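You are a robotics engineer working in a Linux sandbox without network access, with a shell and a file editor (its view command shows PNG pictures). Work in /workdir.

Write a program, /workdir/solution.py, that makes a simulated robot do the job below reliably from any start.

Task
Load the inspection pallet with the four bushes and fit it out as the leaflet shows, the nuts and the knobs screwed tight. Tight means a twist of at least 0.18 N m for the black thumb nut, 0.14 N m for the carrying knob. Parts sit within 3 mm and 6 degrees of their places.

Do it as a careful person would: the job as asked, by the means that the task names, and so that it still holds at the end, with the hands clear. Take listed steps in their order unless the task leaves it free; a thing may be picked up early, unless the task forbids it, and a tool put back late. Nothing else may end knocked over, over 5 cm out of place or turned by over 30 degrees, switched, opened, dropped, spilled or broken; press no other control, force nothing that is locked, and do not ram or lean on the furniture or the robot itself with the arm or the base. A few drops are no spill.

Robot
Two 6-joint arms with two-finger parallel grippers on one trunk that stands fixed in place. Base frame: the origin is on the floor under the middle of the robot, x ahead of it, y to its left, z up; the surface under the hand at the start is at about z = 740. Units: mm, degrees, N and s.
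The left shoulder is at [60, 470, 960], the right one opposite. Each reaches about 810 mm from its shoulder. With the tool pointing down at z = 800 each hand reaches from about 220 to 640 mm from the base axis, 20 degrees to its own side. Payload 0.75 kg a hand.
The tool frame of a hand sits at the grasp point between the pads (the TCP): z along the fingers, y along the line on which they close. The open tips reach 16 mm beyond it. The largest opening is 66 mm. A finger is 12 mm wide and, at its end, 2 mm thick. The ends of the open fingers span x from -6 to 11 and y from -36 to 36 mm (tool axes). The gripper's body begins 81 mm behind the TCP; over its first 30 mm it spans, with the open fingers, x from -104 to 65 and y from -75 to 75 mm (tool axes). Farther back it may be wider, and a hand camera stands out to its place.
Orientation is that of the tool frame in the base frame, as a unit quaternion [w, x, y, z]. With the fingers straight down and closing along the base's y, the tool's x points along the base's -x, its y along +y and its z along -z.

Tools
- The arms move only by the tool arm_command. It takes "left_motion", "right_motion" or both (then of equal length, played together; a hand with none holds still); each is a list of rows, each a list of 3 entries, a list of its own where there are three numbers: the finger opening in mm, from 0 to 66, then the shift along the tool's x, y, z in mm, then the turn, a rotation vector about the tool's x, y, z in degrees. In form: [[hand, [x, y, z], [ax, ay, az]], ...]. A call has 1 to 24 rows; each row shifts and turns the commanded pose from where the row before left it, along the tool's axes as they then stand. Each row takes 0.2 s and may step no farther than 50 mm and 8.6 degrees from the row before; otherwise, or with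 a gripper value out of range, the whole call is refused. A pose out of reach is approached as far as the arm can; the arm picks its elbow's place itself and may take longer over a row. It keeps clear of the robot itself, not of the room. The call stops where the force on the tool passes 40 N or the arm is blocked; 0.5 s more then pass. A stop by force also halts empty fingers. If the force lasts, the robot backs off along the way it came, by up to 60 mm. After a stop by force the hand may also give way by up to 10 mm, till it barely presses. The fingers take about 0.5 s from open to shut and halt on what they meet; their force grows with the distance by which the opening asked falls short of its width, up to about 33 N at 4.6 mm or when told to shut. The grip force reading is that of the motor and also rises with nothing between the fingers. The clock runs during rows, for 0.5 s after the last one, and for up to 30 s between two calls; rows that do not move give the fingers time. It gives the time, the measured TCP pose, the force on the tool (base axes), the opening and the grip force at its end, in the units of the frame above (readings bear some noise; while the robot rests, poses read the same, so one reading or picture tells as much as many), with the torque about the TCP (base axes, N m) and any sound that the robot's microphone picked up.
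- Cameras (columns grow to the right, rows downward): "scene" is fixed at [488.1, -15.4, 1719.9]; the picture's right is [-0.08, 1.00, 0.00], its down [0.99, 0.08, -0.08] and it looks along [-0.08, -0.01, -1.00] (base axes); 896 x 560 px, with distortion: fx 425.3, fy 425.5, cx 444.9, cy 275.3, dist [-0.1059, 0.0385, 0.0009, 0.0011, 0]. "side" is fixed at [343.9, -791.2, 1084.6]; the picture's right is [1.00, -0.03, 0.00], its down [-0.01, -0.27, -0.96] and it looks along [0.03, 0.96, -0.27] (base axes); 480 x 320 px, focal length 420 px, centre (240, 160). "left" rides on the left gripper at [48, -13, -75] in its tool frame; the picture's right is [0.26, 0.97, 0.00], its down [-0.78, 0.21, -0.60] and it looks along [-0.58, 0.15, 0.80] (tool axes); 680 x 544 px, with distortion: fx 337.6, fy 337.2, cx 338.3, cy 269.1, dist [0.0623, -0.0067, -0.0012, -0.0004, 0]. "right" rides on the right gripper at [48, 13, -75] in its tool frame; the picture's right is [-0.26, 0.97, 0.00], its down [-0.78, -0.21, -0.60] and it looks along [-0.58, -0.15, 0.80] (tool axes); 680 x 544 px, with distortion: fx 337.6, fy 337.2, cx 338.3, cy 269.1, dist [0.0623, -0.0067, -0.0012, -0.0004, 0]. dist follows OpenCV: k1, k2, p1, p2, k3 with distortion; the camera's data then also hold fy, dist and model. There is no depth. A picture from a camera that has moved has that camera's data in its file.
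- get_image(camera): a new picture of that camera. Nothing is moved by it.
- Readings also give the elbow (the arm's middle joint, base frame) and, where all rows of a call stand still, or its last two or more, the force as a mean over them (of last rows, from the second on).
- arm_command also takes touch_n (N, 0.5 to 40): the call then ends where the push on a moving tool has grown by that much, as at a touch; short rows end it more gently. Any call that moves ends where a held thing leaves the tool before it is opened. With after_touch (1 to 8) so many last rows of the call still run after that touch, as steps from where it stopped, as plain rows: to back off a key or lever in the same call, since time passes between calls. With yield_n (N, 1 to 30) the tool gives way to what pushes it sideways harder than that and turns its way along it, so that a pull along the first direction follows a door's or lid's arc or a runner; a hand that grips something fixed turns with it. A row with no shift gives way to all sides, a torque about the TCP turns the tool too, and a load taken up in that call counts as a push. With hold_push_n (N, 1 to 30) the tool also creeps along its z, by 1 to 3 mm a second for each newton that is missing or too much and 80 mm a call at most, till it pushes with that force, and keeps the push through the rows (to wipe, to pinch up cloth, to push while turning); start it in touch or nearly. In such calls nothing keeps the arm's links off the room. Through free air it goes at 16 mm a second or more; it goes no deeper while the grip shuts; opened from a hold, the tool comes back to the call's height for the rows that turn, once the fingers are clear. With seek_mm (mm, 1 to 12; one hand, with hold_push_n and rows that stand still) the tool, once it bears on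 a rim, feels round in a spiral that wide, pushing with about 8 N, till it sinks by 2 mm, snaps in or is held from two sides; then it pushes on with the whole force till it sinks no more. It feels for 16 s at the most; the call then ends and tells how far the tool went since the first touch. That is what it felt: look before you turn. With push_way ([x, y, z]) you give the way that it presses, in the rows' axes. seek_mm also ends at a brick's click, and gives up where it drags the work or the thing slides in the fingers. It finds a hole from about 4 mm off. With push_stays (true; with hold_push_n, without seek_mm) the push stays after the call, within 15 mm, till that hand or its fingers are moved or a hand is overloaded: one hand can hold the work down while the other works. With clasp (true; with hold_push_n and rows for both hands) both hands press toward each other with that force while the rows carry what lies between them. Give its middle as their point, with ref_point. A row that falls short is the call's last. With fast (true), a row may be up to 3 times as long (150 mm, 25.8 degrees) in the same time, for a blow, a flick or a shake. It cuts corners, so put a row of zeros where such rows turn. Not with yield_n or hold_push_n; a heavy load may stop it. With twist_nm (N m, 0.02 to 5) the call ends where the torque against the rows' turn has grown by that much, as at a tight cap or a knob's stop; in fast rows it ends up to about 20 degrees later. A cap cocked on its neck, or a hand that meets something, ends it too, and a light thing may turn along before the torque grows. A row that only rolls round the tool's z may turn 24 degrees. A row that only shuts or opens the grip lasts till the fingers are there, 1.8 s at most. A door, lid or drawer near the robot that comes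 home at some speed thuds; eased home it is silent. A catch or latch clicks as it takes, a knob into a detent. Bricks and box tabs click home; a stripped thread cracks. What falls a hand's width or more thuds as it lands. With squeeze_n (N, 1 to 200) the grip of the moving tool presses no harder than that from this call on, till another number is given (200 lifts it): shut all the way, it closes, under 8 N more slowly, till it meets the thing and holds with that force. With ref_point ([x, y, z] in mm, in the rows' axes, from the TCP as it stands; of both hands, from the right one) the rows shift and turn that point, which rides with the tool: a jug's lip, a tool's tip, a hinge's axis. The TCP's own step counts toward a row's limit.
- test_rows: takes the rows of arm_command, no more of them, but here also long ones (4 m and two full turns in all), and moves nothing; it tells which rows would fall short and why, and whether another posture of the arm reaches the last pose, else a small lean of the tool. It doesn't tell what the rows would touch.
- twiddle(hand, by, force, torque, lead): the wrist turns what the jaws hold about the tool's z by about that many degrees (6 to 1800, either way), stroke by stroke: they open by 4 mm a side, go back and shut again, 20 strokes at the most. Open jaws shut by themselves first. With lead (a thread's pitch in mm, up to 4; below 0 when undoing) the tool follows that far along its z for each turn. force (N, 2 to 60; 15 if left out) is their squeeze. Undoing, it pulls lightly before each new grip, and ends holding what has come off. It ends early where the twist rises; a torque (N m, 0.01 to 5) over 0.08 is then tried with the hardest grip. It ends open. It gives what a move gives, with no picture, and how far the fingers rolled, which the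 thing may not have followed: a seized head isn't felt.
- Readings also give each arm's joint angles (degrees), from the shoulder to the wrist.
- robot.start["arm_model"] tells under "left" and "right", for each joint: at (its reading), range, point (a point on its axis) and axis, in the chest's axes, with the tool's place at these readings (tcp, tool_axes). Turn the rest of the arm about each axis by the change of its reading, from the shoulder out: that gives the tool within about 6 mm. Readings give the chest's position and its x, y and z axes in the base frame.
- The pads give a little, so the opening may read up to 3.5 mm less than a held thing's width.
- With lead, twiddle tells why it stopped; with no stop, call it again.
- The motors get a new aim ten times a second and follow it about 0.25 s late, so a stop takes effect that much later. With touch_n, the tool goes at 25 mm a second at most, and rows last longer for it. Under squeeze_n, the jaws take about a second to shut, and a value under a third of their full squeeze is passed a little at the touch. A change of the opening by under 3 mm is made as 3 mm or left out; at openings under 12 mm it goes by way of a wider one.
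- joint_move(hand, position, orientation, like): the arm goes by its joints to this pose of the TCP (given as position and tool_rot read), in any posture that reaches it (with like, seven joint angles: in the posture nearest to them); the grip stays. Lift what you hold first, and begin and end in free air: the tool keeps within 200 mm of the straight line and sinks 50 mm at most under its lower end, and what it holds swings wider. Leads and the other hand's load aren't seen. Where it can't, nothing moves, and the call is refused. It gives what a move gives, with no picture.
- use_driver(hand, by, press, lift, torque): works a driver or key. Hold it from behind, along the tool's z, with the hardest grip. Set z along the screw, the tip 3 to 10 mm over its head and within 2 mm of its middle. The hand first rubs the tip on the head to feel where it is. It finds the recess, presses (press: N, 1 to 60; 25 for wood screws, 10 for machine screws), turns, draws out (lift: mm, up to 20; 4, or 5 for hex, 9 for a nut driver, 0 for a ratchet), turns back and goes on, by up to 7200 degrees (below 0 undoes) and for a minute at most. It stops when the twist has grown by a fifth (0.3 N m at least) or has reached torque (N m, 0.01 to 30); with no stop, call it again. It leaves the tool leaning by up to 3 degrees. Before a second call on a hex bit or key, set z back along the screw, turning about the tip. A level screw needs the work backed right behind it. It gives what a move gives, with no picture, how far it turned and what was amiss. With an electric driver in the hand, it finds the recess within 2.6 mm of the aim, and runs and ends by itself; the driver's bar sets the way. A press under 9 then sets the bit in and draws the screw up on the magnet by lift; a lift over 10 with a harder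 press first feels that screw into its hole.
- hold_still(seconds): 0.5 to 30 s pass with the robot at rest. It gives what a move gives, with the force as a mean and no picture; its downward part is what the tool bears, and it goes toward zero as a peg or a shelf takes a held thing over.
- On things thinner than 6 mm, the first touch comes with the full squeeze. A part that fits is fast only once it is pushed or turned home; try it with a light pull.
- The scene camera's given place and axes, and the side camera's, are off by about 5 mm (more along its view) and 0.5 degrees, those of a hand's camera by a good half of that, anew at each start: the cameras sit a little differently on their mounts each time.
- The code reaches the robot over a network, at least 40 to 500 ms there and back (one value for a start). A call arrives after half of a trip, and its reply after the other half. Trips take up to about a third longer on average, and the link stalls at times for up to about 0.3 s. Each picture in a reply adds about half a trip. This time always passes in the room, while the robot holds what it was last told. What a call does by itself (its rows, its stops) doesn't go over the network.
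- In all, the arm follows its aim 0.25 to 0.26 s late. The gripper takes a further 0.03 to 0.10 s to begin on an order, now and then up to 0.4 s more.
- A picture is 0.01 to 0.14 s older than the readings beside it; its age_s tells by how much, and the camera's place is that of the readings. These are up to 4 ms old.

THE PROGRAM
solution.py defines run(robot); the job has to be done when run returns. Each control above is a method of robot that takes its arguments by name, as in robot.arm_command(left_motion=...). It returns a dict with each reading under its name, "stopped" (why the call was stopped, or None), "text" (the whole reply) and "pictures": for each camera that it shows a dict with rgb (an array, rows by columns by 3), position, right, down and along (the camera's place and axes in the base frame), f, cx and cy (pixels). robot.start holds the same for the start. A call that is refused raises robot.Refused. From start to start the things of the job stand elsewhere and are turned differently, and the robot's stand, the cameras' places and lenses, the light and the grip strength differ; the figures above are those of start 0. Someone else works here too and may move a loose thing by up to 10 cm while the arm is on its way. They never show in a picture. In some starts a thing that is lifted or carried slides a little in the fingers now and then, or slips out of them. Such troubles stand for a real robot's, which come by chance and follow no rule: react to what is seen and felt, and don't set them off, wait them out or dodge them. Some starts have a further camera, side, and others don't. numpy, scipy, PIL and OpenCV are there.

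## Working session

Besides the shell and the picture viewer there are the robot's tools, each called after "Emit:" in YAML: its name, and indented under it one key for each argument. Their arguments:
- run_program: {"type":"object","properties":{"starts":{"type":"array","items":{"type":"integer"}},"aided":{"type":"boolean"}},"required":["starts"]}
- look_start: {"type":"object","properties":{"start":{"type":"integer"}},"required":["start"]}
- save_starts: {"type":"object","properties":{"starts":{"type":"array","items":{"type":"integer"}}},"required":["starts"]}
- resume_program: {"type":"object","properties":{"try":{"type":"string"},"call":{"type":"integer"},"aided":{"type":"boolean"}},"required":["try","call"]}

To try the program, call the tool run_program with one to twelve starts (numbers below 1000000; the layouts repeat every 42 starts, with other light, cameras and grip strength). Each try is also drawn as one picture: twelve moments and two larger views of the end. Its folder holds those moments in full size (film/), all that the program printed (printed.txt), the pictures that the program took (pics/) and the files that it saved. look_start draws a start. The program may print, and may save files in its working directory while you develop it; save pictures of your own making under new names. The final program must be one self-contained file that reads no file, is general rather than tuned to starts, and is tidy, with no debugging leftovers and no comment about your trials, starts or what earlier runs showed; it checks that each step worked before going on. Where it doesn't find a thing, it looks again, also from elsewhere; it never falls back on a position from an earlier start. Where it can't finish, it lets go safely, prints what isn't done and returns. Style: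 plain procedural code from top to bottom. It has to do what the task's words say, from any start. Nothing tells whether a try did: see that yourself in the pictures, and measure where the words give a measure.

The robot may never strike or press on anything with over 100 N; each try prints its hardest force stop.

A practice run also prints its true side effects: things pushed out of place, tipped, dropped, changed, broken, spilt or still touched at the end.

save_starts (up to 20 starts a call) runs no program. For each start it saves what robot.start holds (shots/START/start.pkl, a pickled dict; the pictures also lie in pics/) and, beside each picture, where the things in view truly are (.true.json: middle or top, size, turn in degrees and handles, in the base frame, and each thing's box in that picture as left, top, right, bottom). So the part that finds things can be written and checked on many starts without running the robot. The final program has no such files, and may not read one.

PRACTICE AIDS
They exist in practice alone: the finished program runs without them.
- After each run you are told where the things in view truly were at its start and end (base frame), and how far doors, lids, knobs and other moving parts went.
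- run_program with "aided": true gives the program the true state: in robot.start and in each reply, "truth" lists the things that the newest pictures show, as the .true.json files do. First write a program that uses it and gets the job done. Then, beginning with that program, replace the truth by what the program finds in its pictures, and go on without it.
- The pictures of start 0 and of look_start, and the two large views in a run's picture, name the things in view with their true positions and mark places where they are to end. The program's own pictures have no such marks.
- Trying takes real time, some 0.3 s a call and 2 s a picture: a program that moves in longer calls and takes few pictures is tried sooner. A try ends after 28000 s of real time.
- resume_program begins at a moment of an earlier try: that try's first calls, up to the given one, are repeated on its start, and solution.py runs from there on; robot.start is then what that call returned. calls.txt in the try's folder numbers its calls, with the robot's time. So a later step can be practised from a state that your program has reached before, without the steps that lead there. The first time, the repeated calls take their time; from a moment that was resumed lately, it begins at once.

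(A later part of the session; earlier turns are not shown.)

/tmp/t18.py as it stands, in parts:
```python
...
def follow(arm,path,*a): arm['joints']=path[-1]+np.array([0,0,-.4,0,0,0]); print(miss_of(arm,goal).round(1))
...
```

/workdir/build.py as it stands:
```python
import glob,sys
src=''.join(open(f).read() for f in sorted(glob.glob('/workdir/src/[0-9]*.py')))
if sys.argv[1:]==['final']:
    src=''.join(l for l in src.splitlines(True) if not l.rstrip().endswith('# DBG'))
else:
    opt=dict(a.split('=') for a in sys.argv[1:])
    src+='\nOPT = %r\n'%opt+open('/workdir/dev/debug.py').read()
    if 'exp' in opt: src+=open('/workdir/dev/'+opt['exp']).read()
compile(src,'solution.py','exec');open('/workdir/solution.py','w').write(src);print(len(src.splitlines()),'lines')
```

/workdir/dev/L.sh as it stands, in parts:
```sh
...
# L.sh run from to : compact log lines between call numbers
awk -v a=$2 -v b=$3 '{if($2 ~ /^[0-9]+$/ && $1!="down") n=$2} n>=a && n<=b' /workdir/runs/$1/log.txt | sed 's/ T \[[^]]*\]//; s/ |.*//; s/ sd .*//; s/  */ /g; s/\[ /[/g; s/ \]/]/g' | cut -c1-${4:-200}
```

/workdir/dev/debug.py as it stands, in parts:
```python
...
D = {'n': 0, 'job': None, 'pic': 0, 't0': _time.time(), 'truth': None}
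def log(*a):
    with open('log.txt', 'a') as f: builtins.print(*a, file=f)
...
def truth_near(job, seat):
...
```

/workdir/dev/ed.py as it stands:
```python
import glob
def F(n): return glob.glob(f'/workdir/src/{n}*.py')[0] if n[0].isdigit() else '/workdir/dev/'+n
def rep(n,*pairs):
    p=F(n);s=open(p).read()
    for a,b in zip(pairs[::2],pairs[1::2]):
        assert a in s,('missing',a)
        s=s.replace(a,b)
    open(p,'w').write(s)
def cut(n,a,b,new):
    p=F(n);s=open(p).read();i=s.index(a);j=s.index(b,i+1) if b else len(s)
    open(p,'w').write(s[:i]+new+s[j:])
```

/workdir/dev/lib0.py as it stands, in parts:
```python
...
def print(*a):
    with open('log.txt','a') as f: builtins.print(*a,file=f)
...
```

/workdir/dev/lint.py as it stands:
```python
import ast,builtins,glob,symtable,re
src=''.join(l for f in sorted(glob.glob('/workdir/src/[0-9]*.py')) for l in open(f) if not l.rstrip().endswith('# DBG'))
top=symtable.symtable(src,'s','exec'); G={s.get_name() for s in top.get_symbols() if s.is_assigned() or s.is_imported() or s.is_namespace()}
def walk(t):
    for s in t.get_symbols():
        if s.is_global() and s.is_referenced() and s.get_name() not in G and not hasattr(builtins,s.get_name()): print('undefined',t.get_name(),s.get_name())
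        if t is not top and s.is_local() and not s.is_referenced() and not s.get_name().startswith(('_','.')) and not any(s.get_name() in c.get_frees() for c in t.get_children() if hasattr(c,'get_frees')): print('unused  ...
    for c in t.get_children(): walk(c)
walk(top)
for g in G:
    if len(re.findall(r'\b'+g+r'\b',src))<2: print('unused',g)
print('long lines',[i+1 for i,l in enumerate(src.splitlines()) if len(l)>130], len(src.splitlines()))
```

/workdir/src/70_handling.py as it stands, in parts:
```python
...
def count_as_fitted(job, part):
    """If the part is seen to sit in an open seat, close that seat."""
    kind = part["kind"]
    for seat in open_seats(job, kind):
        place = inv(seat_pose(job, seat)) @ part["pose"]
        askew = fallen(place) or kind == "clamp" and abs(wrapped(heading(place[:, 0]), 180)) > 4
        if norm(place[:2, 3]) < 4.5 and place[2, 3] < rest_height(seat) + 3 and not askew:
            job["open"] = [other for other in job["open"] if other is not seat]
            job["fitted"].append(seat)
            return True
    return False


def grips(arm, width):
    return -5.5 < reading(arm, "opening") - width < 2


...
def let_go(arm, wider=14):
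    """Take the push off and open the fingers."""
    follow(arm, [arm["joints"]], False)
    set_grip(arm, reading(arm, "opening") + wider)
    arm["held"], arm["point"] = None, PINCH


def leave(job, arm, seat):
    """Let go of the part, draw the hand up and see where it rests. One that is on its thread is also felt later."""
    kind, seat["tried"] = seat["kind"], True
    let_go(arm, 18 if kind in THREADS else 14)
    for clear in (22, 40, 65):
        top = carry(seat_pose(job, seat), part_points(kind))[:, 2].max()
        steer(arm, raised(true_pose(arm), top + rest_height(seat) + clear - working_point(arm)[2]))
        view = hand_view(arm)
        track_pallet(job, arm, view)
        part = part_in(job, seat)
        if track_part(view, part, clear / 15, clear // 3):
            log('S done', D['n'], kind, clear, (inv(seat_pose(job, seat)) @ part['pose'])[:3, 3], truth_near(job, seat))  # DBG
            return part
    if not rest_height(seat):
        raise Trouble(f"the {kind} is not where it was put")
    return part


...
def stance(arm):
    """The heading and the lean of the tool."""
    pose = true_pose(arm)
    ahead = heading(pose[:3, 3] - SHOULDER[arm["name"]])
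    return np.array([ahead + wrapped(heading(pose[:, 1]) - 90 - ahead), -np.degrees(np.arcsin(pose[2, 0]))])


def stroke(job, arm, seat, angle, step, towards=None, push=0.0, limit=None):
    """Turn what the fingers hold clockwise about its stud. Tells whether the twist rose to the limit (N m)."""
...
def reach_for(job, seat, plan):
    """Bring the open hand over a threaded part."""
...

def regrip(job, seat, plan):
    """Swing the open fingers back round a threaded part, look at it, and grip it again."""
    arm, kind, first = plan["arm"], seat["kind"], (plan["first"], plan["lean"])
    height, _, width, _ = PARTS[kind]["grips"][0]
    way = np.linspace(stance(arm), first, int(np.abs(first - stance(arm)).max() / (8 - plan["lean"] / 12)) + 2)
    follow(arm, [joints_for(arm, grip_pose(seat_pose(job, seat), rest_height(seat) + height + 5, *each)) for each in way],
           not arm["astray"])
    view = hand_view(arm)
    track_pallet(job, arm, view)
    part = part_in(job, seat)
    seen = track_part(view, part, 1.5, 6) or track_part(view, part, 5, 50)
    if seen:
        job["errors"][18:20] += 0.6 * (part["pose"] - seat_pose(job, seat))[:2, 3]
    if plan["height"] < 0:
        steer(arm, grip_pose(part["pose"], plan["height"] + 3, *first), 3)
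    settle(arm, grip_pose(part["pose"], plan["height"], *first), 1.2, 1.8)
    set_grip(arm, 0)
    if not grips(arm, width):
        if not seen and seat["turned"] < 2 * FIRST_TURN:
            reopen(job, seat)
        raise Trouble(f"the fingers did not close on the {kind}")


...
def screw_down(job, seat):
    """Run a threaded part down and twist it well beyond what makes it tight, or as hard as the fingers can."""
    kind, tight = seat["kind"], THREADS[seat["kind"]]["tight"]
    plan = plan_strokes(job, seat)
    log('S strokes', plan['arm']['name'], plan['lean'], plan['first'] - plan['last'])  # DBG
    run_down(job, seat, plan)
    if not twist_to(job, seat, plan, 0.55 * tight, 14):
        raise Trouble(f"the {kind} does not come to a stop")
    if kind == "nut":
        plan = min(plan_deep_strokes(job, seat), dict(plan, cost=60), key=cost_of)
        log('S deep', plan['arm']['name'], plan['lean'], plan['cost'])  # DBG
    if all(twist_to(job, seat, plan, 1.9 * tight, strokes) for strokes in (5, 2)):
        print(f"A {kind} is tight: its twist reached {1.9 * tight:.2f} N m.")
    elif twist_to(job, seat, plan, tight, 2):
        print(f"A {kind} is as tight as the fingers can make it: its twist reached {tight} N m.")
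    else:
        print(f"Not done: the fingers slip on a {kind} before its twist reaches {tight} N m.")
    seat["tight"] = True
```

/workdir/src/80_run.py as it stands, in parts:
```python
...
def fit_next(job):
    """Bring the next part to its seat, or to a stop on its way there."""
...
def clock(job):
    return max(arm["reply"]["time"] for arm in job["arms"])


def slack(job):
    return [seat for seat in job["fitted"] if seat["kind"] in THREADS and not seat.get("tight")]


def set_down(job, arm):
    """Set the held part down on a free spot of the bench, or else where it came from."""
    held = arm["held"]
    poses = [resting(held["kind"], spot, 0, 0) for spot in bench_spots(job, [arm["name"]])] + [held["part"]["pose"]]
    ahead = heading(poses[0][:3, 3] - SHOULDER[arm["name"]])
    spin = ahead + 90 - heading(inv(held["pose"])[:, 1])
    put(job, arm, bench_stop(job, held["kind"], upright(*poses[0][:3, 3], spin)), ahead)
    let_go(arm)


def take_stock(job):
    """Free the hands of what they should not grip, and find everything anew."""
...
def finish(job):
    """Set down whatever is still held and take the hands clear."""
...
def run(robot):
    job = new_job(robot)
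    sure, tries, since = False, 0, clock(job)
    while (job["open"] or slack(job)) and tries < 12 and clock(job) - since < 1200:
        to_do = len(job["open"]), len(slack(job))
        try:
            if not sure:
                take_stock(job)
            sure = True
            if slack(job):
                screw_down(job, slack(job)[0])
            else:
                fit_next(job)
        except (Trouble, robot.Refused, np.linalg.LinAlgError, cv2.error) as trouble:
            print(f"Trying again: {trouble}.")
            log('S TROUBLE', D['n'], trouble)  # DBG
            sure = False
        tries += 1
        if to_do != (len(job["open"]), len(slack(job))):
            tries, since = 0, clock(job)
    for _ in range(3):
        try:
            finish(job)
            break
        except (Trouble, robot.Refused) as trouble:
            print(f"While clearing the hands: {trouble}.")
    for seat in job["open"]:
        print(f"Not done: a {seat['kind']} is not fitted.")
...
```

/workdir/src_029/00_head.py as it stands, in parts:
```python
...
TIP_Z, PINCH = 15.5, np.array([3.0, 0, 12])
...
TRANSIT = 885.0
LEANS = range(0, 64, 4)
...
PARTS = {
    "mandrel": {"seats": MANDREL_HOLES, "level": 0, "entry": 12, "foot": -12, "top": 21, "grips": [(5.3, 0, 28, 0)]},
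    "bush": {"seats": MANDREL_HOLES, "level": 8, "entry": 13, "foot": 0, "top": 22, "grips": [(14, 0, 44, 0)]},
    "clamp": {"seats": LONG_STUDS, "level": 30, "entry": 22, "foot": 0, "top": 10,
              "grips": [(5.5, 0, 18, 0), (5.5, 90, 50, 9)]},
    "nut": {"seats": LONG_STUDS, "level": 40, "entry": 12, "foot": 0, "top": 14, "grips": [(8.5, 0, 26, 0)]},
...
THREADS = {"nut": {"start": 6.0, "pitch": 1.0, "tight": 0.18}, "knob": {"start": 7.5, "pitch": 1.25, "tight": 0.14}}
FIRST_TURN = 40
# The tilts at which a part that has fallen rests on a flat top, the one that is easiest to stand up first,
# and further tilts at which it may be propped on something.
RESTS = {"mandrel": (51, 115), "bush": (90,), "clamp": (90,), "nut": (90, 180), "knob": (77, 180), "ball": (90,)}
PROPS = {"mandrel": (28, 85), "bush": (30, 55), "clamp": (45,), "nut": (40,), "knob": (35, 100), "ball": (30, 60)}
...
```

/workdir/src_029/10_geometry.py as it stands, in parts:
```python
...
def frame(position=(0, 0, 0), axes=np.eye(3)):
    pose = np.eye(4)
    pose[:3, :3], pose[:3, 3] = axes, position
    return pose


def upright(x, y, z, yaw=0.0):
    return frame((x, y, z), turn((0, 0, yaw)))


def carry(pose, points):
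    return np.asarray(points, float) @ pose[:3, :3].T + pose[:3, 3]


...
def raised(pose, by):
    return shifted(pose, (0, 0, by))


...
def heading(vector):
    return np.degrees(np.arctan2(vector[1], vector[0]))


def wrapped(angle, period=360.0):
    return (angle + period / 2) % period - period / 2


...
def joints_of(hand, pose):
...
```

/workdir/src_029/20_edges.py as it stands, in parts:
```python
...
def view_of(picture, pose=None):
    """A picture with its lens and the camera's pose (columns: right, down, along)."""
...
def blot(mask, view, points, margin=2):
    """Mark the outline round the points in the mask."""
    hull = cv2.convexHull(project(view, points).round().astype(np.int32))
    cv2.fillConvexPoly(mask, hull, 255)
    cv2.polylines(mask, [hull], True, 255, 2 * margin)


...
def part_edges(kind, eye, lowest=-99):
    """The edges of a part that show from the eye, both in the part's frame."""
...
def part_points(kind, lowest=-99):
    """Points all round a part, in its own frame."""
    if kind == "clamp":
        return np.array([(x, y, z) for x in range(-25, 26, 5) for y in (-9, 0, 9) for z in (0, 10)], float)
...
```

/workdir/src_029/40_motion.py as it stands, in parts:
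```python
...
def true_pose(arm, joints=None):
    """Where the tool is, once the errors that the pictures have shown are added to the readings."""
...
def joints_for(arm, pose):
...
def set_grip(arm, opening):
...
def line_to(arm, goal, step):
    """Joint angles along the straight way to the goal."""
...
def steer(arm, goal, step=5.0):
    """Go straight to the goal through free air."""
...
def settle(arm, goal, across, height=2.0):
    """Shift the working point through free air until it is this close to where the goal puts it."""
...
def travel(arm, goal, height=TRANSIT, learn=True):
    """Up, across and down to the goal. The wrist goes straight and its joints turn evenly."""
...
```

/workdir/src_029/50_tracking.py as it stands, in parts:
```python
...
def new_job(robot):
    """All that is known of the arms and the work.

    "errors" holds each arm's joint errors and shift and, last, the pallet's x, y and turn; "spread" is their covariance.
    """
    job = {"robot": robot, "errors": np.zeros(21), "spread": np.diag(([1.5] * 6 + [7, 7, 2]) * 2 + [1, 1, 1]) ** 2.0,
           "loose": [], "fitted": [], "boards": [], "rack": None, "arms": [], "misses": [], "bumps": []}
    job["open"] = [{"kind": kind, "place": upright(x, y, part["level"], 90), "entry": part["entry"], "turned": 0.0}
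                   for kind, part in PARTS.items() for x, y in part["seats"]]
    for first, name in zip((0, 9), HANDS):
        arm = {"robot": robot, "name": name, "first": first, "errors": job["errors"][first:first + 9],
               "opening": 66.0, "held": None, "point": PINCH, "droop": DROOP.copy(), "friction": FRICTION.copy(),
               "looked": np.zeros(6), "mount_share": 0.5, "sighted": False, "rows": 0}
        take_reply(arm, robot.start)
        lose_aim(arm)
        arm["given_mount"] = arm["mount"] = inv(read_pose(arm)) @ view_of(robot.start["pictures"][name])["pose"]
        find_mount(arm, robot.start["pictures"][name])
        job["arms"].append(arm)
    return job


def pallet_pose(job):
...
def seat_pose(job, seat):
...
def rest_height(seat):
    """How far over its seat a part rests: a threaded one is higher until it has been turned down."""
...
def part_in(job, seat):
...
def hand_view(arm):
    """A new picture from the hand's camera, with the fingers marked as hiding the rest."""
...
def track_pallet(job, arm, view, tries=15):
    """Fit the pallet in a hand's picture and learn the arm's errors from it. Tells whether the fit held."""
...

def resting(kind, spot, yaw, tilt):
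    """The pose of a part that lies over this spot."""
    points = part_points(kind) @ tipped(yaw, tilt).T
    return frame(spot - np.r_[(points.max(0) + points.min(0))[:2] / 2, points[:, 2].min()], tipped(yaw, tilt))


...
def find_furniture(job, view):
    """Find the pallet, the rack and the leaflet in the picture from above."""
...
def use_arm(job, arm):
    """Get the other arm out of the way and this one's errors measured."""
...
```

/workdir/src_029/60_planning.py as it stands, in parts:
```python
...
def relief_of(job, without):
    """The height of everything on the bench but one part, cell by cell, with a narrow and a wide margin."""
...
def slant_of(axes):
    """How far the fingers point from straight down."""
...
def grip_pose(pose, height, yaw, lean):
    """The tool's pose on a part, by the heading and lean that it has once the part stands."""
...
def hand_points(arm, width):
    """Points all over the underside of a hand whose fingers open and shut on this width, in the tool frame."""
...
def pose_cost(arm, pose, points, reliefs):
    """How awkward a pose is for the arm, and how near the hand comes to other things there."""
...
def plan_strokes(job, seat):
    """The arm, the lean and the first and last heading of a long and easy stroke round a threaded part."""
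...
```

```bash
cd /workdir; python3 - <<'E'
import sys; sys.path.insert(0,'dev')
from ed import *
rep('50','"turned": 0.0}\n','"turned": 0.0, "skew": 0.0}\n',
'def resting(kind, spot','''def clamp_pose(job, seat, skew):
    """The pose of the clamp under this nut's seat, if it is turned out of line by so many degrees."""
    return seat_pose(job, seat) @ upright(0, 0, -PARTS["clamp"]["top"], skew)


def track_clamp(job, seat, view):
    """Measure how far the clamp under this nut is turned out of line."""
    hidden, pose, least = view["hidden"].copy(), clamp_pose(job, seat, seat["skew"]), 16
    blot(hidden, view, carry(part_in(job, seat)["pose"], part_points("nut")), 5)
    for turned, tries in ((2, 4), (20, 30)):
        fit = best_fit(view, lambda eye: part_edges("clamp", eye), pose, pose[:3, 3],
                       np.diag([0.7, 0.7, 0.7, 0.3, 0.3, turned]) ** 2, hidden, tries, 0.85)
        print('   C', turned, fit['hits'], '%.2f' % fit['share'], fit['change'][[0, 1, 2, 5]].round(1)) if OPT.get('v') else 0  # DBG
        if fit["hits"] >= least and fit["share"] >= 0.6:
            seat["skew"], least = wrapped(heading((inv(seat_pose(job, seat)) @ fit["pose"])[:, 0]), 180), 1.2 * fit["hits"]
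        if fit["share"] >= 0.75:
            break


def resting(kind, spot''')
E
cat > dev/skew.py <<'E'
import sys,glob,pickle,json,os,time
src=''.join(open(f).read() for f in sorted(glob.glob('/workdir/src/[0-9]*.py')))
exec(src); OPT={}; log=lambda *a:0; D={'n':0}
s=sys.argv[1]
class R:
    start=pickle.load(open(f'/workdir/shots/{s}/start.pkl','rb'))
    def get_image(self,camera): return {'pictures':{camera:self.pic}}
r=R(); job=new_job(r)
files=sorted(glob.glob(f'/workdir/runs/029_start{s}/pics/*.png'),key=lambda f:int(os.path.basename(f).split('_')[0]))
def load(f):
    p=json.load(open(f[:-4]+'.json')); p['rgb']=cv2.imread(f)[...,::-1]; return p
sc=[f for f in files if 'scene' in f][1]; find_furniture(job,view_of(load(sc)))
nuts=[x for x in job['open'] if x['kind']=='nut']; seen={'left':0,'right':0}
ob=best_fit; last=[None]
def best_fit(*a,**k):
    last[0]=ob(*a,**k); return last[0]
out=[]
for f in files:
    n,cam=os.path.basename(f)[:-4].split('_'); n=int(n)
    if n==0 or cam not in seen: continue
    arm=job['arms'][cam=='right']; p=json.load(open(f[:-4]+'.json'))
    if seen[cam]<2:
        seen[cam]+=1; r.pic=load(f); arm['reply'][cam+'_opening']=66; track_pallet(job,arm,hand_view(arm),120); continue
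    if n<int(sys.argv[2]): continue
    job['fitted']=[x for x in job['open'] if x['kind'] in('mandrel','bush','clamp','nut')]
    pose=frame(p['position'],np.array([p[k] for k in('right','down','along')]).T)
    wp=carry(true_pose(arm,joints_of(cam,pose@inv(arm['given_mount']))),PINCH)
    near=[x for x in nuts if norm((wp-seat_pose(job,x)[:3,3])[:2])<14]
    if not near: continue
    seat=near[0]; r.pic=load(f); arm['reply'][cam+'_opening']=42; arm['mount_share']=1; v=hand_view(arm); ok=track_pallet(job,arm,v,30)
    seat['turned']+=100; t=time.time(); track_clamp(job,seat,v)
    out.append('%d%s%s:%.1f(%d,%d)'%(n,'ab'[seat is nuts[1]],'' if ok else '!',seat['skew'],last[0]['hits'],100*last[0]['share']))
print(s,' '.join(out))
E
export OMP_NUM_THREADS=1; time (for s in 4878 501; do python3 dev/skew.py $s 440 & done; wait;  for s in 40 924; do python3 dev/skew.py $s 400 & done; wait)
```

```text
4878 440a:-0.1(41,100) 456b:-0.2(41,87) 458b:-0.1(45,97) 464b:-0.2(44,88) 471b:-0.1(28,100) 476b:-0.1(56,93) 478b:0.1(56,100) 490b:0.1(54,100) 502b:0.1(53,100) 514b:0.1(48,92) 526b:0.0(50,92) 540b:0.2(54,100) 552b:0.2(48,97) 563b:0.1(48,92) 574b:0.1(52,98) 586b:0.0(52,98) 599b:0.0(52,94) 609b:0.2(48,97) 622b:0.2(50,98) 632b:0.2(49,98) 642b:-0.1(57,100) 644b:-0.2(57,100) 654b:0.0(28,100) 656b:0.3(28,100) 666b:0.1(28,100) 668b:0.3(29,100) 676b:0.7(29,100) 700a:-0.2(53,100) 702a:-0.3(53,98) 711a:-0.3(62,89) 718a:-0.2(36,97) 722a:-0.0(75,96) 724a:-0.1(80,93) 734a:-0.1(79,90) 746a:-0.1(82,93) 757a:-0.2(82,93) 768a:-0.2(81,93) 778a:-0.2(79,91) 790a:-0.2(82,95) 802a:-0.2(79,94) 814a:-0.1(82,93) 823a:-0.1(80,90) 834a:-0.1(81,92) 844a:-0.1(80,90) 854a:-0.1(82,93) 864a:-0.1(81,92) 875a:1.1(81,94) 884a:2.0(81,93) 894a:10.6(78,90) 906a:11.7(73,85) 917a:14.3(65,80) 927a:14.9(65,78) 937a:14.9(66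,83) 947a:15.7(70,84) 958a:15.7(63,77) 967a:15.8(61,100) 969a:15.7(64,100) 978a:15.7(64,100) 988a:16.0(35,100) 990a:15.9(45,100) 999a:13.4(52,96) 1009a:12.6(32,88) 1011a:12.7(51,96) 1018a:12.1(49,92)
501 448b:0.1(69,84) 452b:0.0(39,100) 470b:0.2(51,100) 472b:0.1(54,98) 481b:0.2(49,85) 488b:0.3(31,100) 491b:0.3(50,80) 493b:0.5(57,81) 504b:0.2(54,80) 515b:0.2(55,76) 525b:0.3(58,81) 534b:0.2(62,79) 546b:0.3(55,75) 556b:0.2(57,75) 565b:0.4(63,81) 577b:0.2(65,83) 588b:0.3(62,81) 598b:0.3(61,82) 607b:0.3(61,79) 616b:0.4(62,81) 628b:0.4(62,80) 637b:0.4(62,77) 646b:0.5(60,78) 657b:0.4(60,80) 667b:0.3(67,83) 676b:0.4(67,85) 686b:0.3(68,86) 695b:0.6(63,80) 704b:0.4(69,84) 715b:0.6(63,84) 724b:0.5(66,91) 734b:0.5(68,86) 744b:0.6(63,81) 755b:0.4(60,98) 757b:0.4(66,97) 765b:0.5(71,100) 780b:0.7(30,100) 782b:0.6(31,100) 791b:0.7(43,95) 802b:0.6(30,100) 804b:0.7(31,100) 812b:0.8(45,100) 825b:0.9(30,100) 827b:0.8(44,97) 848a:0.3(69,98) 850a:0.2(72,85) 857a:0.4(89,92) 864a:-0.1(50,98) 871a:0.1(45,100) 873a:0.1(35,97) 887a:0.0(37,100) 897a:0.1(35,97) 908a:0.3(36,97) 920a:0.1(34,97) 931a:-0.1(34,97) 943a:-0.2(35,100) 955a:-0.2(35,100) 966a:0.0(34,97) 978a:0.1(34,97) 990a:0.1(32,94) 1002a:-0.1(34,97) 1013a:0.1(34,97) 1022a:-0.0(33,97) 1037a:-0.4(33,100) 1049a:-0.0(32,96) 1061a:0.3(31,93) 1072a:0.2(33,100) 1086a:0.8(33,100) 1088a:0.7(32,96) 1097a:0.6(35,100) 1099a:0.5(37,97) 1107a:0.9(36,94) 1117a:0.7(35,97) 1119a:0.7(42,100)
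924 411b:0.2(32,96) 413b:0.7(36,100) 418b:0.7(38,100) 426b:0.3(57,100) 429b:-0.3(34,94) 431b:0.1(37,94) 445b:-0.1(35,94) 458b:-0.1(36,97) 471b:0.0(36,100) 486b:-0.1(36,97) 498b:0.1(36,97) 510b:0.2(36,97) 523b:0.4(35,97) 534b:0.2(35,97) 546b:0.1(33,91) 559b:0.1(35,97) 572b:-0.0(33,94) 583b:0.2(33,94) 594b:-0.2(34,97) 608b:0.0(35,100) 619b:-0.3(33,94) 635b:1.0(32,100) 637b:0.8(34,100) 645b:0.5(34,97) 655b:-0.1(33,97) 658b:0.4(34,94) 667b:0.5(37,100) 678b:0.5(33,97) 680b:0.6(36,94) 687b:1.0(35,94) 714a:0.1(45,91) 716a:0.1(44,86) 723a:0.1(43,79) 731a:0.2(29,100) 735a:0.3(57,100) 737a:0.3(56,94) 749a:0.3(49,92) 760a:0.2(53,88) 776a:0.4(55,96) 787a:0.5(55,98) 799a:0.4(53,98) 811a:0.4(53,92) 823a:0.4(52,94) 836a:0.4(50,96) 849a:0.4(54,93) 862a:0.4(49,85) 873a:0.4(47,85) 885a:0.4(47,92) 895a:0.4(47,90) 907a:0.4(49,100) 919a:0.3(52,92) 921a:0.2(60,96) 930a:0.2(59,96) 939a:0.1(28,96) 941a:0.2(28,100) 949a:0.4(28,100) 960a:0.6(29,96) 962a:0.6(28,100)
40 403b:0.1(30,100) 405b:0.0(29,100) 416b:0.3(29,100) 427b:0.4(39,100) 438b:0.3(29,100) 448b:0.0(29,100) 459b:0.2(29,100) 470b:0.2(29,100) 480b:0.4(38,97) 490b:0.0(49,98) 492b:0.1(47,95) 503b:0.1(28,96) 505b:0.6(36,97) 513b:0.5(28,100) 523b:0.9(31,100) 525b:0.9(28,100) 546a:-0.9(45,93) 548a:-0.9(36,69) 558a:-0.9(37,74) 565a:-1.0(39,100) 570a:-1.2(28,100) 572a:-0.7(27,96) 583a:-0.6(29,100) 594a:-0.9(28,100) 604a:-0.8(29,100) 615a:-0.8(28,100) 625a:-0.8(29,100) 636a:-0.5(29,100) 646a:-0.7(28,100) 655a:-0.8(63,98) 657a:-0.9(46,93) 668a:-0.7(40,100) 670a:-0.9(28,100) 681a:-0.7(28,96) 691a:-0.3(40,100) 693a:-0.2(33,97)
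real	0m19.273s
user	0m33.933s
sys	0m0.382s
```

```bash
cd /workdir; python3 - <<'E'
import sys; sys.path.insert(0,'dev')
from ed import *
open(F('60'),'a').write('''

def plan_squaring(job, seat):
    """The easiest grip on the clamp under a nut: astride its near end, or on both of its ends."""
    beside = [other for other in job["fitted"] if norm((other["place"] - seat["place"])[:2, 3]) > 1]
    reliefs, plans = relief_of(dict(job, fitted=beside), None), []
    for arm, (back, across, width) in product(job["arms"], ((21, 0, 18), (0, 90, 50))):
        points = hand_points(arm, width)
        for lean, side in product(LEANS[2:], (0, 180)):
            hold = upright(0, 0, 0, side + across) @ grip_pose(upright(-back, 0, 0), 6.5, 0, lean)
            cost = max(pose_cost(arm, clamp_pose(job, seat, skew) @ hold, points, reliefs) for skew in (0, seat["skew"]))
            plans.append({"cost": cost, "arm": arm, "hold": hold, "width": width})
    plans = [p for p in plans if p['width'] == D.get('w', p['width'])]  # DBG
    return min(plans, key=cost_of)
''')
cut('70','def regrip(','    part = part_in(job, seat)\n    seen = track_part','''def look_at_stud(job, arm, seat):
    """A new picture of a threaded part, by which the pallet and the clamp under a nut are measured."""
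    view = hand_view(arm)
    if track_pallet(job, arm, view) and seat["kind"] == "nut":
        track_clamp(job, seat, view)
        log('S skew', D['n'], '%.1f' % seat['skew'], truth_near(job, seat))  # DBG
    return view


def square_clamp(job, seat):
    """Grip the clamp under a loose nut and turn it back in line. Tells whether it is in line then."""
    plan = plan_squaring(job, seat)
    arm = plan["arm"]
    log('S square', D['n'], arm['name'], plan['width'], plan['cost'], slant_of(plan['hold']))  # DBG

    def goal(skew, above):
        return raised(clamp_pose(job, seat, skew) @ plan["hold"], above)

    def in_line():
        steer(arm, goal(seat["skew"], 13))
        look_at_stud(job, arm, seat)
        return abs(seat["skew"]) < SKEW - 1

    if plan["cost"] > 90:
        return False
    use_arm(job, arm)
    arm["opening"] = min(plan["width"] + 20, 66)
    travel(arm, goal(seat["skew"], 36), TRANSIT - 20)
    look_at_stud(job, arm, seat)
    for _ in range(3):
        if in_line():
            return True
        steer(arm, goal(seat["skew"], 3), 3)
        settle(arm, goal(seat["skew"], 0), 1.0, 1.5)
        set_grip(arm, 0)
        if grips(arm, plan["width"]):
            follow(arm, line_to(arm, goal(0, 0), 4), False)
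            seat["skew"] = 0.0
        let_go(arm, 20)
    return in_line()


def swing_back(job, seat, plan):
    """Swing the open fingers back round a threaded part and look at it."""
    arm, first = plan["arm"], (plan["first"], plan["lean"])
    height = rest_height(seat) + PARTS[seat["kind"]]["grips"][0][0] + 5
    way = np.linspace(stance(arm), first, int(np.abs(first - stance(arm)).max() / (8 - plan["lean"] / 12)) + 2)
    follow(arm, [joints_for(arm, grip_pose(seat_pose(job, seat), height, *each)) for each in way], not arm["astray"])
    return look_at_stud(job, arm, seat)


def regrip(job, seat, plan):
    """Grip a threaded part for the next stroke. If its clamp has turned, set that right first and grip higher up."""
    arm, kind, first = plan["arm"], seat["kind"], (plan["first"], plan["lean"])
    height, _, width, _ = PARTS[kind]["grips"][0]
    view = swing_back(job, seat, plan)
    if abs(seat["skew"]) > SKEW and not seat.get("stuck"):
        seat["stuck"], plan["height"] = not square_clamp(job, seat), height + 1.5
        reach_for(job, seat, plan)
        view = swing_back(job, seat, plan)
''')
rep('70','''does not come to a stop")
''','''does not come to a stop")
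    seat["stuck"] = True
''','''    seat["tight"] = True''','''    if abs(seat["skew"]) > 6:
        print(f"Not done: a clamp is {abs(seat['skew']):.0f} degrees out of line.")
    seat["tight"] = True''',
'abs(wrapped(heading(place[:, 0]), 180)) > 4','abs(wrapped(heading(place[:, 0]), 180)) > SKEW')
rep('00','FIRST_TURN = 40\n','FIRST_TURN = 40\n# A clamp that is turned out of line by more degrees than this is set right.\nSKEW = 4\n')
rep('80','''def set_down(''','''def work_left(job):
    return len(job["open"]), len(slack(job)), round(sum(rest_height(seat) for seat in slack(job)))


def set_down(''',
'sure, tries, since = False, 0, clock(job)','sure, least, tries, since = False, work_left(job), 0, clock(job)',
'        to_do = len(job["open"]), len(slack(job))\n','',
'''        if to_do != (len(job["open"]), len(slack(job))):
            tries, since = 0, clock(job)''','''        if work_left(job) < least:
            least, tries, since = work_left(job), 0, clock(job)''')
E
cat > dev/exp_skew.py <<'E'

def experiment(robot):
    job = new_job(robot); take_stock(job)
    side = max((42, -42), key=lambda x: carry(pallet_pose(job), (x, 0, 0))[1])
    job['open'] = [s for s in job['open'] if s['kind'] in ('mandrel', 'bush', 'clamp', 'nut') and s['place'][0, 3] == side]
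    for _ in range(16):
        if not job['open']: break
        try: fit_next(job)
        except Trouble as t: log('S TROUBLE', D['n'], t); take_stock(job)
    seat = slack(job)[0]
    for a, w1, w2 in ((14, 18, 50), (-24, 50, 18)):
        place = seat['place']; seat['place'] = place @ upright(0, 0, 0, a); seat['skew'] -= a; D['w'] = w1
        log('S MADE', a, square_clamp(job, seat)); seat['place'] = place; seat['skew'] = 0.0; D['w'] = w2; seat['stuck'] = False
        plan = plan_strokes(job, seat); reach_for(job, seat, plan); regrip(job, seat, plan)
        stroke(job, plan['arm'], seat, 40, 5); let_go(plan['arm'], 17)
        log('S AFTER', seat['skew'], seat['stuck'])
    finish(job)
E
python3 build.py final; python3 dev/lint.py | grep -v "unused local"; python3 build.py exp=exp_skew.py cap=480 wall=420
```

```text
1757 lines
unused run
long lines [] 1757
1905 lines
```

Emit:
run_program:
  starts: [4878,501,924]
  aided: true

```text
start 4878: the program ran to its end; ended at 306 s after 161 calls; force stops 0; side effects: ip clamp1 is still touched; picture: runs/031_start4878/film.png
truly, at the start (base frame, mm): inspection pallet middle [538.0, -84.0, 777.0], turned -92.0 degrees; blue mandrel middle [393.0, -272.0, 764.0], turned 97.0 degrees; turned bush middle [415.0, 72.0, 751.0], turned 133.0 degrees; blue mandrel middle [400.0, -326.0, 764.0], turned 97.0 degrees; turned bush middle [333.0, 146.0, 751.0], turned 168.0 degrees; blue mandrel middle [447.0, -265.0, 764.0], turned 97.0 degrees; turned bush middle [507.0, 97.0, 751.0], turned 74.0 degrees; blue mandrel middle [454.0, -319.0, 764.0], turned 97.0 degrees; turned bush middle [580.0, 179.0, 751.0], turned -68.0 degrees; datum ball middle [500.0, -258.0, 771.0], turned 97.0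 degrees; datum ball middle [507.0, -312.0, 771.0], turned 97.0 degrees; datum ball middle [554.0, -251.0, 771.0], turned 97.0 degrees; bridge clamp middle [595.0, 107.0, 745.0], turned 27.0 degrees; bridge clamp middle [311.0, -118.0, 745.0], turned -2.0 degrees; black thumb nut middle [391.0, -413.0, 747.0], turned 174.0 degrees; carrying knob middle [314.0, -222.0, 760.0], turned -51.0 degrees
truly, at the end (base frame, mm): inspection pallet middle [538.0, -84.0, 777.0], turned -92.0 degrees; blue mandrel middle [393.0, -272.0, 764.0], turned 97.0 degrees; turned bush middle [503.0, -41.0, 780.0], turned 121.0 degrees; blue mandrel middle [400.0, -325.0, 764.0], turned 97.0 degrees; turned bush middle [575.0, -43.0, 780.0], turned 114.0 degrees; blue mandrel middle [503.0, -41.0, 765.0], turned 163.0 degrees; turned bush middle [507.0, 97.0, 751.0], turned 74.0 degrees; blue mandrel middle [575.0, -43.0, 765.0], turned -13.0 degrees; turned bush middle [580.0, 179.0, 751.0], turned -68.0 degrees; datum ball middle [500.0, -258.0, 771.0], turned 97.0 degrees; datum ball middle [507.0, -312.0, 771.0], turned 97.0 degrees; datum ball middle [554.0, -251.0, 771.0], turned 97.0 degrees; bridge clamp middle [595.0, 107.0, 745.0], turned 27.0 degrees; bridge clamp middle [538.0, -43.0, 820.0], turned -92.0 degrees; black thumb nut middle [391.0, -413.0, 747.0], turned 174.0 degrees; carrying knob middle [314.0, -222.0, 760.0], turned -51.0 degrees

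start 501: the program ran to its end; ended at 336 s after 154 calls; force stops 0; side effects: none; picture: runs/031_start501/film.png
truly, at the start (base frame, mm): inspection pallet middle [526.0, 11.0, 777.0], turned -77.0 degrees; blue mandrel middle [430.0, -191.0, 764.0], turned 81.0 degrees; turned bush middle [334.0, -115.0, 751.0], turned -103.0 degrees; blue mandrel middle [422.0, -244.0, 764.0], turned 81.0 degrees; turned bush middle [385.0, 239.0, 751.0], turned -93.0 degrees; blue mandrel middle [483.0, -199.0, 764.0], turned 81.0 degrees; turned bush middle [452.0, 234.0, 751.0], turned -158.0 degrees; blue mandrel middle [475.0, -252.0, 764.0], turned 81.0 degrees; turned bush middle [602.0, 204.0, 751.0], turned 9.0 degrees; datum ball middle [537.0, -207.0, 771.0], turned 81.0 degrees; datum ball middle [528.0, -261.0, 771.0], turned 81.0 degrees; datum ball middle [590.0, -216.0, 771.0], turned 81.0 degrees; bridge clamp middle [362.0, 91.0, 745.0], turned 69.0 degrees; bridge clamp middle [385.0, -24.0, 745.0], turned -169.0 degrees; black thumb nut middle [335.0, -225.0, 747.0], turned 158.0 degrees; carrying knob middle [330.0, -4.0, 760.0], turned 88.0 degrees
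truly, at the end (base frame, mm): inspection pallet middle [526.0, 11.0, 777.0], turned -77.0 degrees; blue mandrel middle [430.0, -191.0, 764.0], turned 81.0 degrees; turned bush middle [334.0, -115.0, 751.0], turned -103.0 degrees; blue mandrel middle [422.0, -244.0, 764.0], turned 81.0 degrees; turned bush middle [385.0, 239.0, 751.0], turned -93.0 degrees; blue mandrel middle [551.0, 61.0, 765.0], turned 176.0 degrees; turned bush middle [452.0, 234.0, 751.0], turned -158.0 degrees; blue mandrel middle [481.0, 43.0, 765.0], turned 153.0 degrees; turned bush middle [481.0, 43.0, 780.0], turned -1.0 degrees; datum ball middle [537.0, -207.0, 771.0], turned 81.0 degrees; datum ball middle [528.0, -261.0, 771.0], turned 81.0 degrees; datum ball middle [590.0, -215.0, 771.0], turned 81.0 degrees; bridge clamp middle [362.0, 91.0, 745.0], turned 69.0 degrees; bridge clamp middle [385.0, -24.0, 745.0], turned -169.0 degrees; black thumb nut middle [335.0, -225.0, 747.0], turned 158.0 degrees; carrying knob middle [330.0, -4.0, 760.0], turned 88.0 degrees

start 924: the program ran to its end; ended at 312 s after 170 calls; force stops 0; side effects: ip clamp1 is still touched; picture: runs/031_start924/film.png
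truly, at the start (base frame, mm): inspection pallet middle [487.0, -18.0, 777.0], turned 98.0 degrees; blue mandrel middle [387.0, -194.0, 764.0], turned 82.0 degrees; turned bush middle [389.0, 148.0, 751.0], turned 93.0 degrees; blue mandrel middle [379.0, -248.0, 764.0], turned 82.0 degrees; turned bush middle [376.0, 222.0, 751.0], turned -68.0 degrees; blue mandrel middle [440.0, -202.0, 764.0], turned 82.0 degrees; turned bush middle [521.0, 160.0, 751.0], turned 101.0 degrees; blue mandrel middle [433.0, -255.0, 764.0], turned 82.0 degrees; turned bush middle [549.0, 242.0, 751.0], turned -167.0 degrees; datum ball middle [494.0, -209.0, 771.0], turned 82.0 degrees; datum ball middle [486.0, -263.0, 771.0], turned 82.0 degrees; datum ball middle [547.0, -217.0, 771.0], turned 82.0 degrees; bridge clamp middle [322.0, -63.0, 745.0], turned 11.0 degrees; bridge clamp middle [451.0, 176.0, 745.0], turned -135.0 degrees; black thumb nut middle [310.0, 5.0, 747.0], turned 141.0 degrees; carrying knob middle [320.0, 147.0, 760.0], turned -72.0 degrees
truly, at the end (base frame, mm): inspection pallet middle [486.0, -18.0, 777.0], turned 98.0 degrees; blue mandrel middle [516.0, 29.0, 765.0], turned 163.0 degrees; turned bush middle [389.0, 148.0, 751.0], turned 93.0 degrees; blue mandrel middle [379.0, -248.0, 764.0], turned 82.0 degrees; turned bush middle [376.0, 222.0, 751.0], turned -68.0 degrees; blue mandrel middle [445.0, 19.0, 766.0], turned 60.0 degrees; turned bush middle [516.0, 28.0, 780.0], turned 111.0 degrees; blue mandrel middle [433.0, -255.0, 764.0], turned 82.0 degrees; turned bush middle [445.0, 19.0, 780.0], turned 179.0 degrees; datum ball middle [494.0, -209.0, 771.0], turned 82.0 degrees; datum ball middle [486.0, -263.0, 771.0], turned 82.0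 degrees; datum ball middle [547.0, -217.0, 771.0], turned 82.0 degrees; bridge clamp middle [322.0, -63.0, 745.0], turned 11.0 degrees; bridge clamp middle [481.0, 24.0, 796.0], turned -81.0 degrees; black thumb nut middle [310.0, 5.0, 747.0], turned 141.0 degrees; carrying knob middle [320.0, 147.0, 760.0], turned -72.0 degrees
```

```bash
cd /workdir; for s in 4878 501 924; do echo == $s; grep -E "^S (skew|square|MADE|AFTER|TROUBLE)|^END|Error|   !" runs/030_start$s/log.txt | sed 's/TRUE.*tilt [0-9]*//' | cut -c1-150; done
```

```text
== 4878
== 501
== 924grep: runs/030_start4878/log.txt: No such file or directory
grep: runs/030_start501/log.txt: No such file or directory
grep: runs/030_start924/log.txt: No such file or directory
```

```bash
cd /workdir; for s in 4878 501 924; do ls runs/031_start$s/job_* | tail -1; grep -E "^STEP|^END" runs/031_start$s/log.txt | tail -2; done
```

```text
runs/031_start4878/job_0141.pkl
STEP 141 clamp sim 262 real 371
END 161 sim 305 real 421
runs/031_start501/job_0150.pkl
STEP 150 bush sim 324 real 408
END 154 sim 336 real 420
runs/031_start924/job_0139.pkl
STEP 139 clamp sim 260 real 352
END 170 sim 312 real 421
```

```bash
cd /workdir; python3 - <<'E'
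import sys; sys.path.insert(0,'dev')
from ed import *
rep('exp_skew.py',"job = new_job(robot); take_stock(job)","job = new_job(robot)\n    if 'resume' not in OPT: take_stock(job)")
E
python3 build.py exp=exp_skew.py cap=480 wall=420 resume=/workdir/runs/031_start4878/job_0141.pkl
```

```text
1906 lines
```

Emit:
resume_program:
  try: "031_start4878"
  call: 141

```text
start 4878: the program ran to its end; ended at 409 s after 81 calls; force stops 0; side effects: none; picture: runs/032_start4878/film.png
truly, at the start (base frame, mm): inspection pallet middle [538.0, -84.0, 777.0], turned -92.0 degrees; blue mandrel middle [393.0, -272.0, 764.0], turned 97.0 degrees; turned bush middle [415.0, 72.0, 751.0], turned 133.0 degrees; blue mandrel middle [400.0, -326.0, 764.0], turned 97.0 degrees; turned bush middle [333.0, 146.0, 751.0], turned 168.0 degrees; blue mandrel middle [447.0, -265.0, 764.0], turned 97.0 degrees; turned bush middle [507.0, 97.0, 751.0], turned 74.0 degrees; blue mandrel middle [454.0, -319.0, 764.0], turned 97.0 degrees; turned bush middle [580.0, 179.0, 751.0], turned -68.0 degrees; datum ball middle [500.0, -258.0, 771.0], turned 97.0 degrees; datum ball middle [507.0, -312.0, 771.0], turned 97.0 degrees; datum ball middle [554.0, -251.0, 771.0], turned 97.0 degrees; bridge clamp middle [595.0, 107.0, 745.0], turned 27.0 degrees; bridge clamp middle [311.0, -118.0, 745.0], turned -2.0 degrees; black thumb nut middle [391.0, -413.0, 747.0], turned 174.0 degrees; carrying knob middle [314.0, -222.0, 760.0], turned -51.0 degrees
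truly, at the end (base frame, mm): inspection pallet middle [538.0, -84.0, 777.0], turned -92.0 degrees; blue mandrel middle [393.0, -272.0, 764.0], turned 97.0 degrees; turned bush middle [503.0, -41.0, 780.0], turned 121.0 degrees; blue mandrel middle [400.0, -325.0, 764.0], turned 97.0 degrees; turned bush middle [575.0, -43.0, 780.0], turned 114.0 degrees; blue mandrel middle [503.0, -41.0, 765.0], turned 163.0 degrees; turned bush middle [507.0, 97.0, 751.0], turned 74.0 degrees; blue mandrel middle [575.0, -43.0, 765.0], turned -13.0 degrees; turned bush middle [580.0, 179.0, 751.0], turned -68.0 degrees; datum ball middle [500.0, -258.0, 771.0], turned 97.0 degrees; datum ball middle [507.0, -312.0, 771.0], turned 97.0 degrees; datum ball middle [554.0, -251.0, 771.0], turned 97.0 degrees; bridge clamp middle [595.0, 107.0, 745.0], turned 27.0 degrees; bridge clamp middle [539.0, -42.0, 796.0], turned -78.0 degrees; black thumb nut middle [391.0, -413.0, 747.0], turned 174.0 degrees; carrying knob middle [314.0, -222.0, 760.0], turned -51.0 degrees
```

```bash
cd /workdir; d=$(ls -dt runs/* | head -1); echo $d; grep -E "^S (skew|square|MADE|AFTER|TROUBLE)|^END|Error|   !" $d/log.txt | cut -c1-150
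```

```text
runs/032_start4878
S square 204 right 18 10.281207380777133 28.0
S skew 207 -14.0 
S skew 209 -14.6 
S skew 217 0.6 
S MADE 14 True
END 222 sim 408 real 421
```

```bash
cd /workdir; python3 build.py exp=exp_skew.py cap=480 wall=450 resume=/workdir/runs/031_start4878/job_0141.pkl
```

```text
1906 lines
```

Emit:
resume_program:
  try: "031_start4878"
  call: 141

```text
start 4878: the program ran to its end; ended at 574 s after 161 calls; force stops 0; side effects: none; picture: runs/033_start4878/film.png
truly, at the start (base frame, mm): inspection pallet middle [538.0, -84.0, 777.0], turned -92.0 degrees; blue mandrel middle [393.0, -272.0, 764.0], turned 97.0 degrees; turned bush middle [415.0, 72.0, 751.0], turned 133.0 degrees; blue mandrel middle [400.0, -326.0, 764.0], turned 97.0 degrees; turned bush middle [333.0, 146.0, 751.0], turned 168.0 degrees; blue mandrel middle [447.0, -265.0, 764.0], turned 97.0 degrees; turned bush middle [507.0, 97.0, 751.0], turned 74.0 degrees; blue mandrel middle [454.0, -319.0, 764.0], turned 97.0 degrees; turned bush middle [580.0, 179.0, 751.0], turned -68.0 degrees; datum ball middle [500.0, -258.0, 771.0], turned 97.0 degrees; datum ball middle [507.0, -312.0, 771.0], turned 97.0 degrees; datum ball middle [554.0, -251.0, 771.0], turned 97.0 degrees; bridge clamp middle [595.0, 107.0, 745.0], turned 27.0 degrees; bridge clamp middle [311.0, -118.0, 745.0], turned -2.0 degrees; black thumb nut middle [391.0, -413.0, 747.0], turned 174.0 degrees; carrying knob middle [314.0, -222.0, 760.0], turned -51.0 degrees
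truly, at the end (base frame, mm): inspection pallet middle [538.0, -84.0, 777.0], turned -92.0 degrees; blue mandrel middle [393.0, -272.0, 764.0], turned 97.0 degrees; turned bush middle [503.0, -40.0, 780.0], turned 120.0 degrees; blue mandrel middle [400.0, -325.0, 764.0], turned 97.0 degrees; turned bush middle [575.0, -42.0, 780.0], turned 115.0 degrees; blue mandrel middle [503.0, -40.0, 765.0], turned 163.0 degrees; turned bush middle [507.0, 97.0, 751.0], turned 74.0 degrees; blue mandrel middle [575.0, -43.0, 765.0], turned -13.0 degrees; turned bush middle [580.0, 179.0, 751.0], turned -68.0 degrees; datum ball middle [500.0, -258.0, 771.0], turned 97.0 degrees; datum ball middle [507.0, -312.0, 771.0], turned 97.0 degrees; datum ball middle [554.0, -251.0, 771.0], turned 97.0 degrees; bridge clamp middle [595.0, 107.0, 745.0], turned 27.0 degrees; bridge clamp middle [540.0, -42.0, 796.0], turned -92.0 degrees; black thumb nut middle [391.0, -413.0, 747.0], turned 174.0 degrees; carrying knob middle [314.0, -222.0, 760.0], turned -51.0 degrees
```

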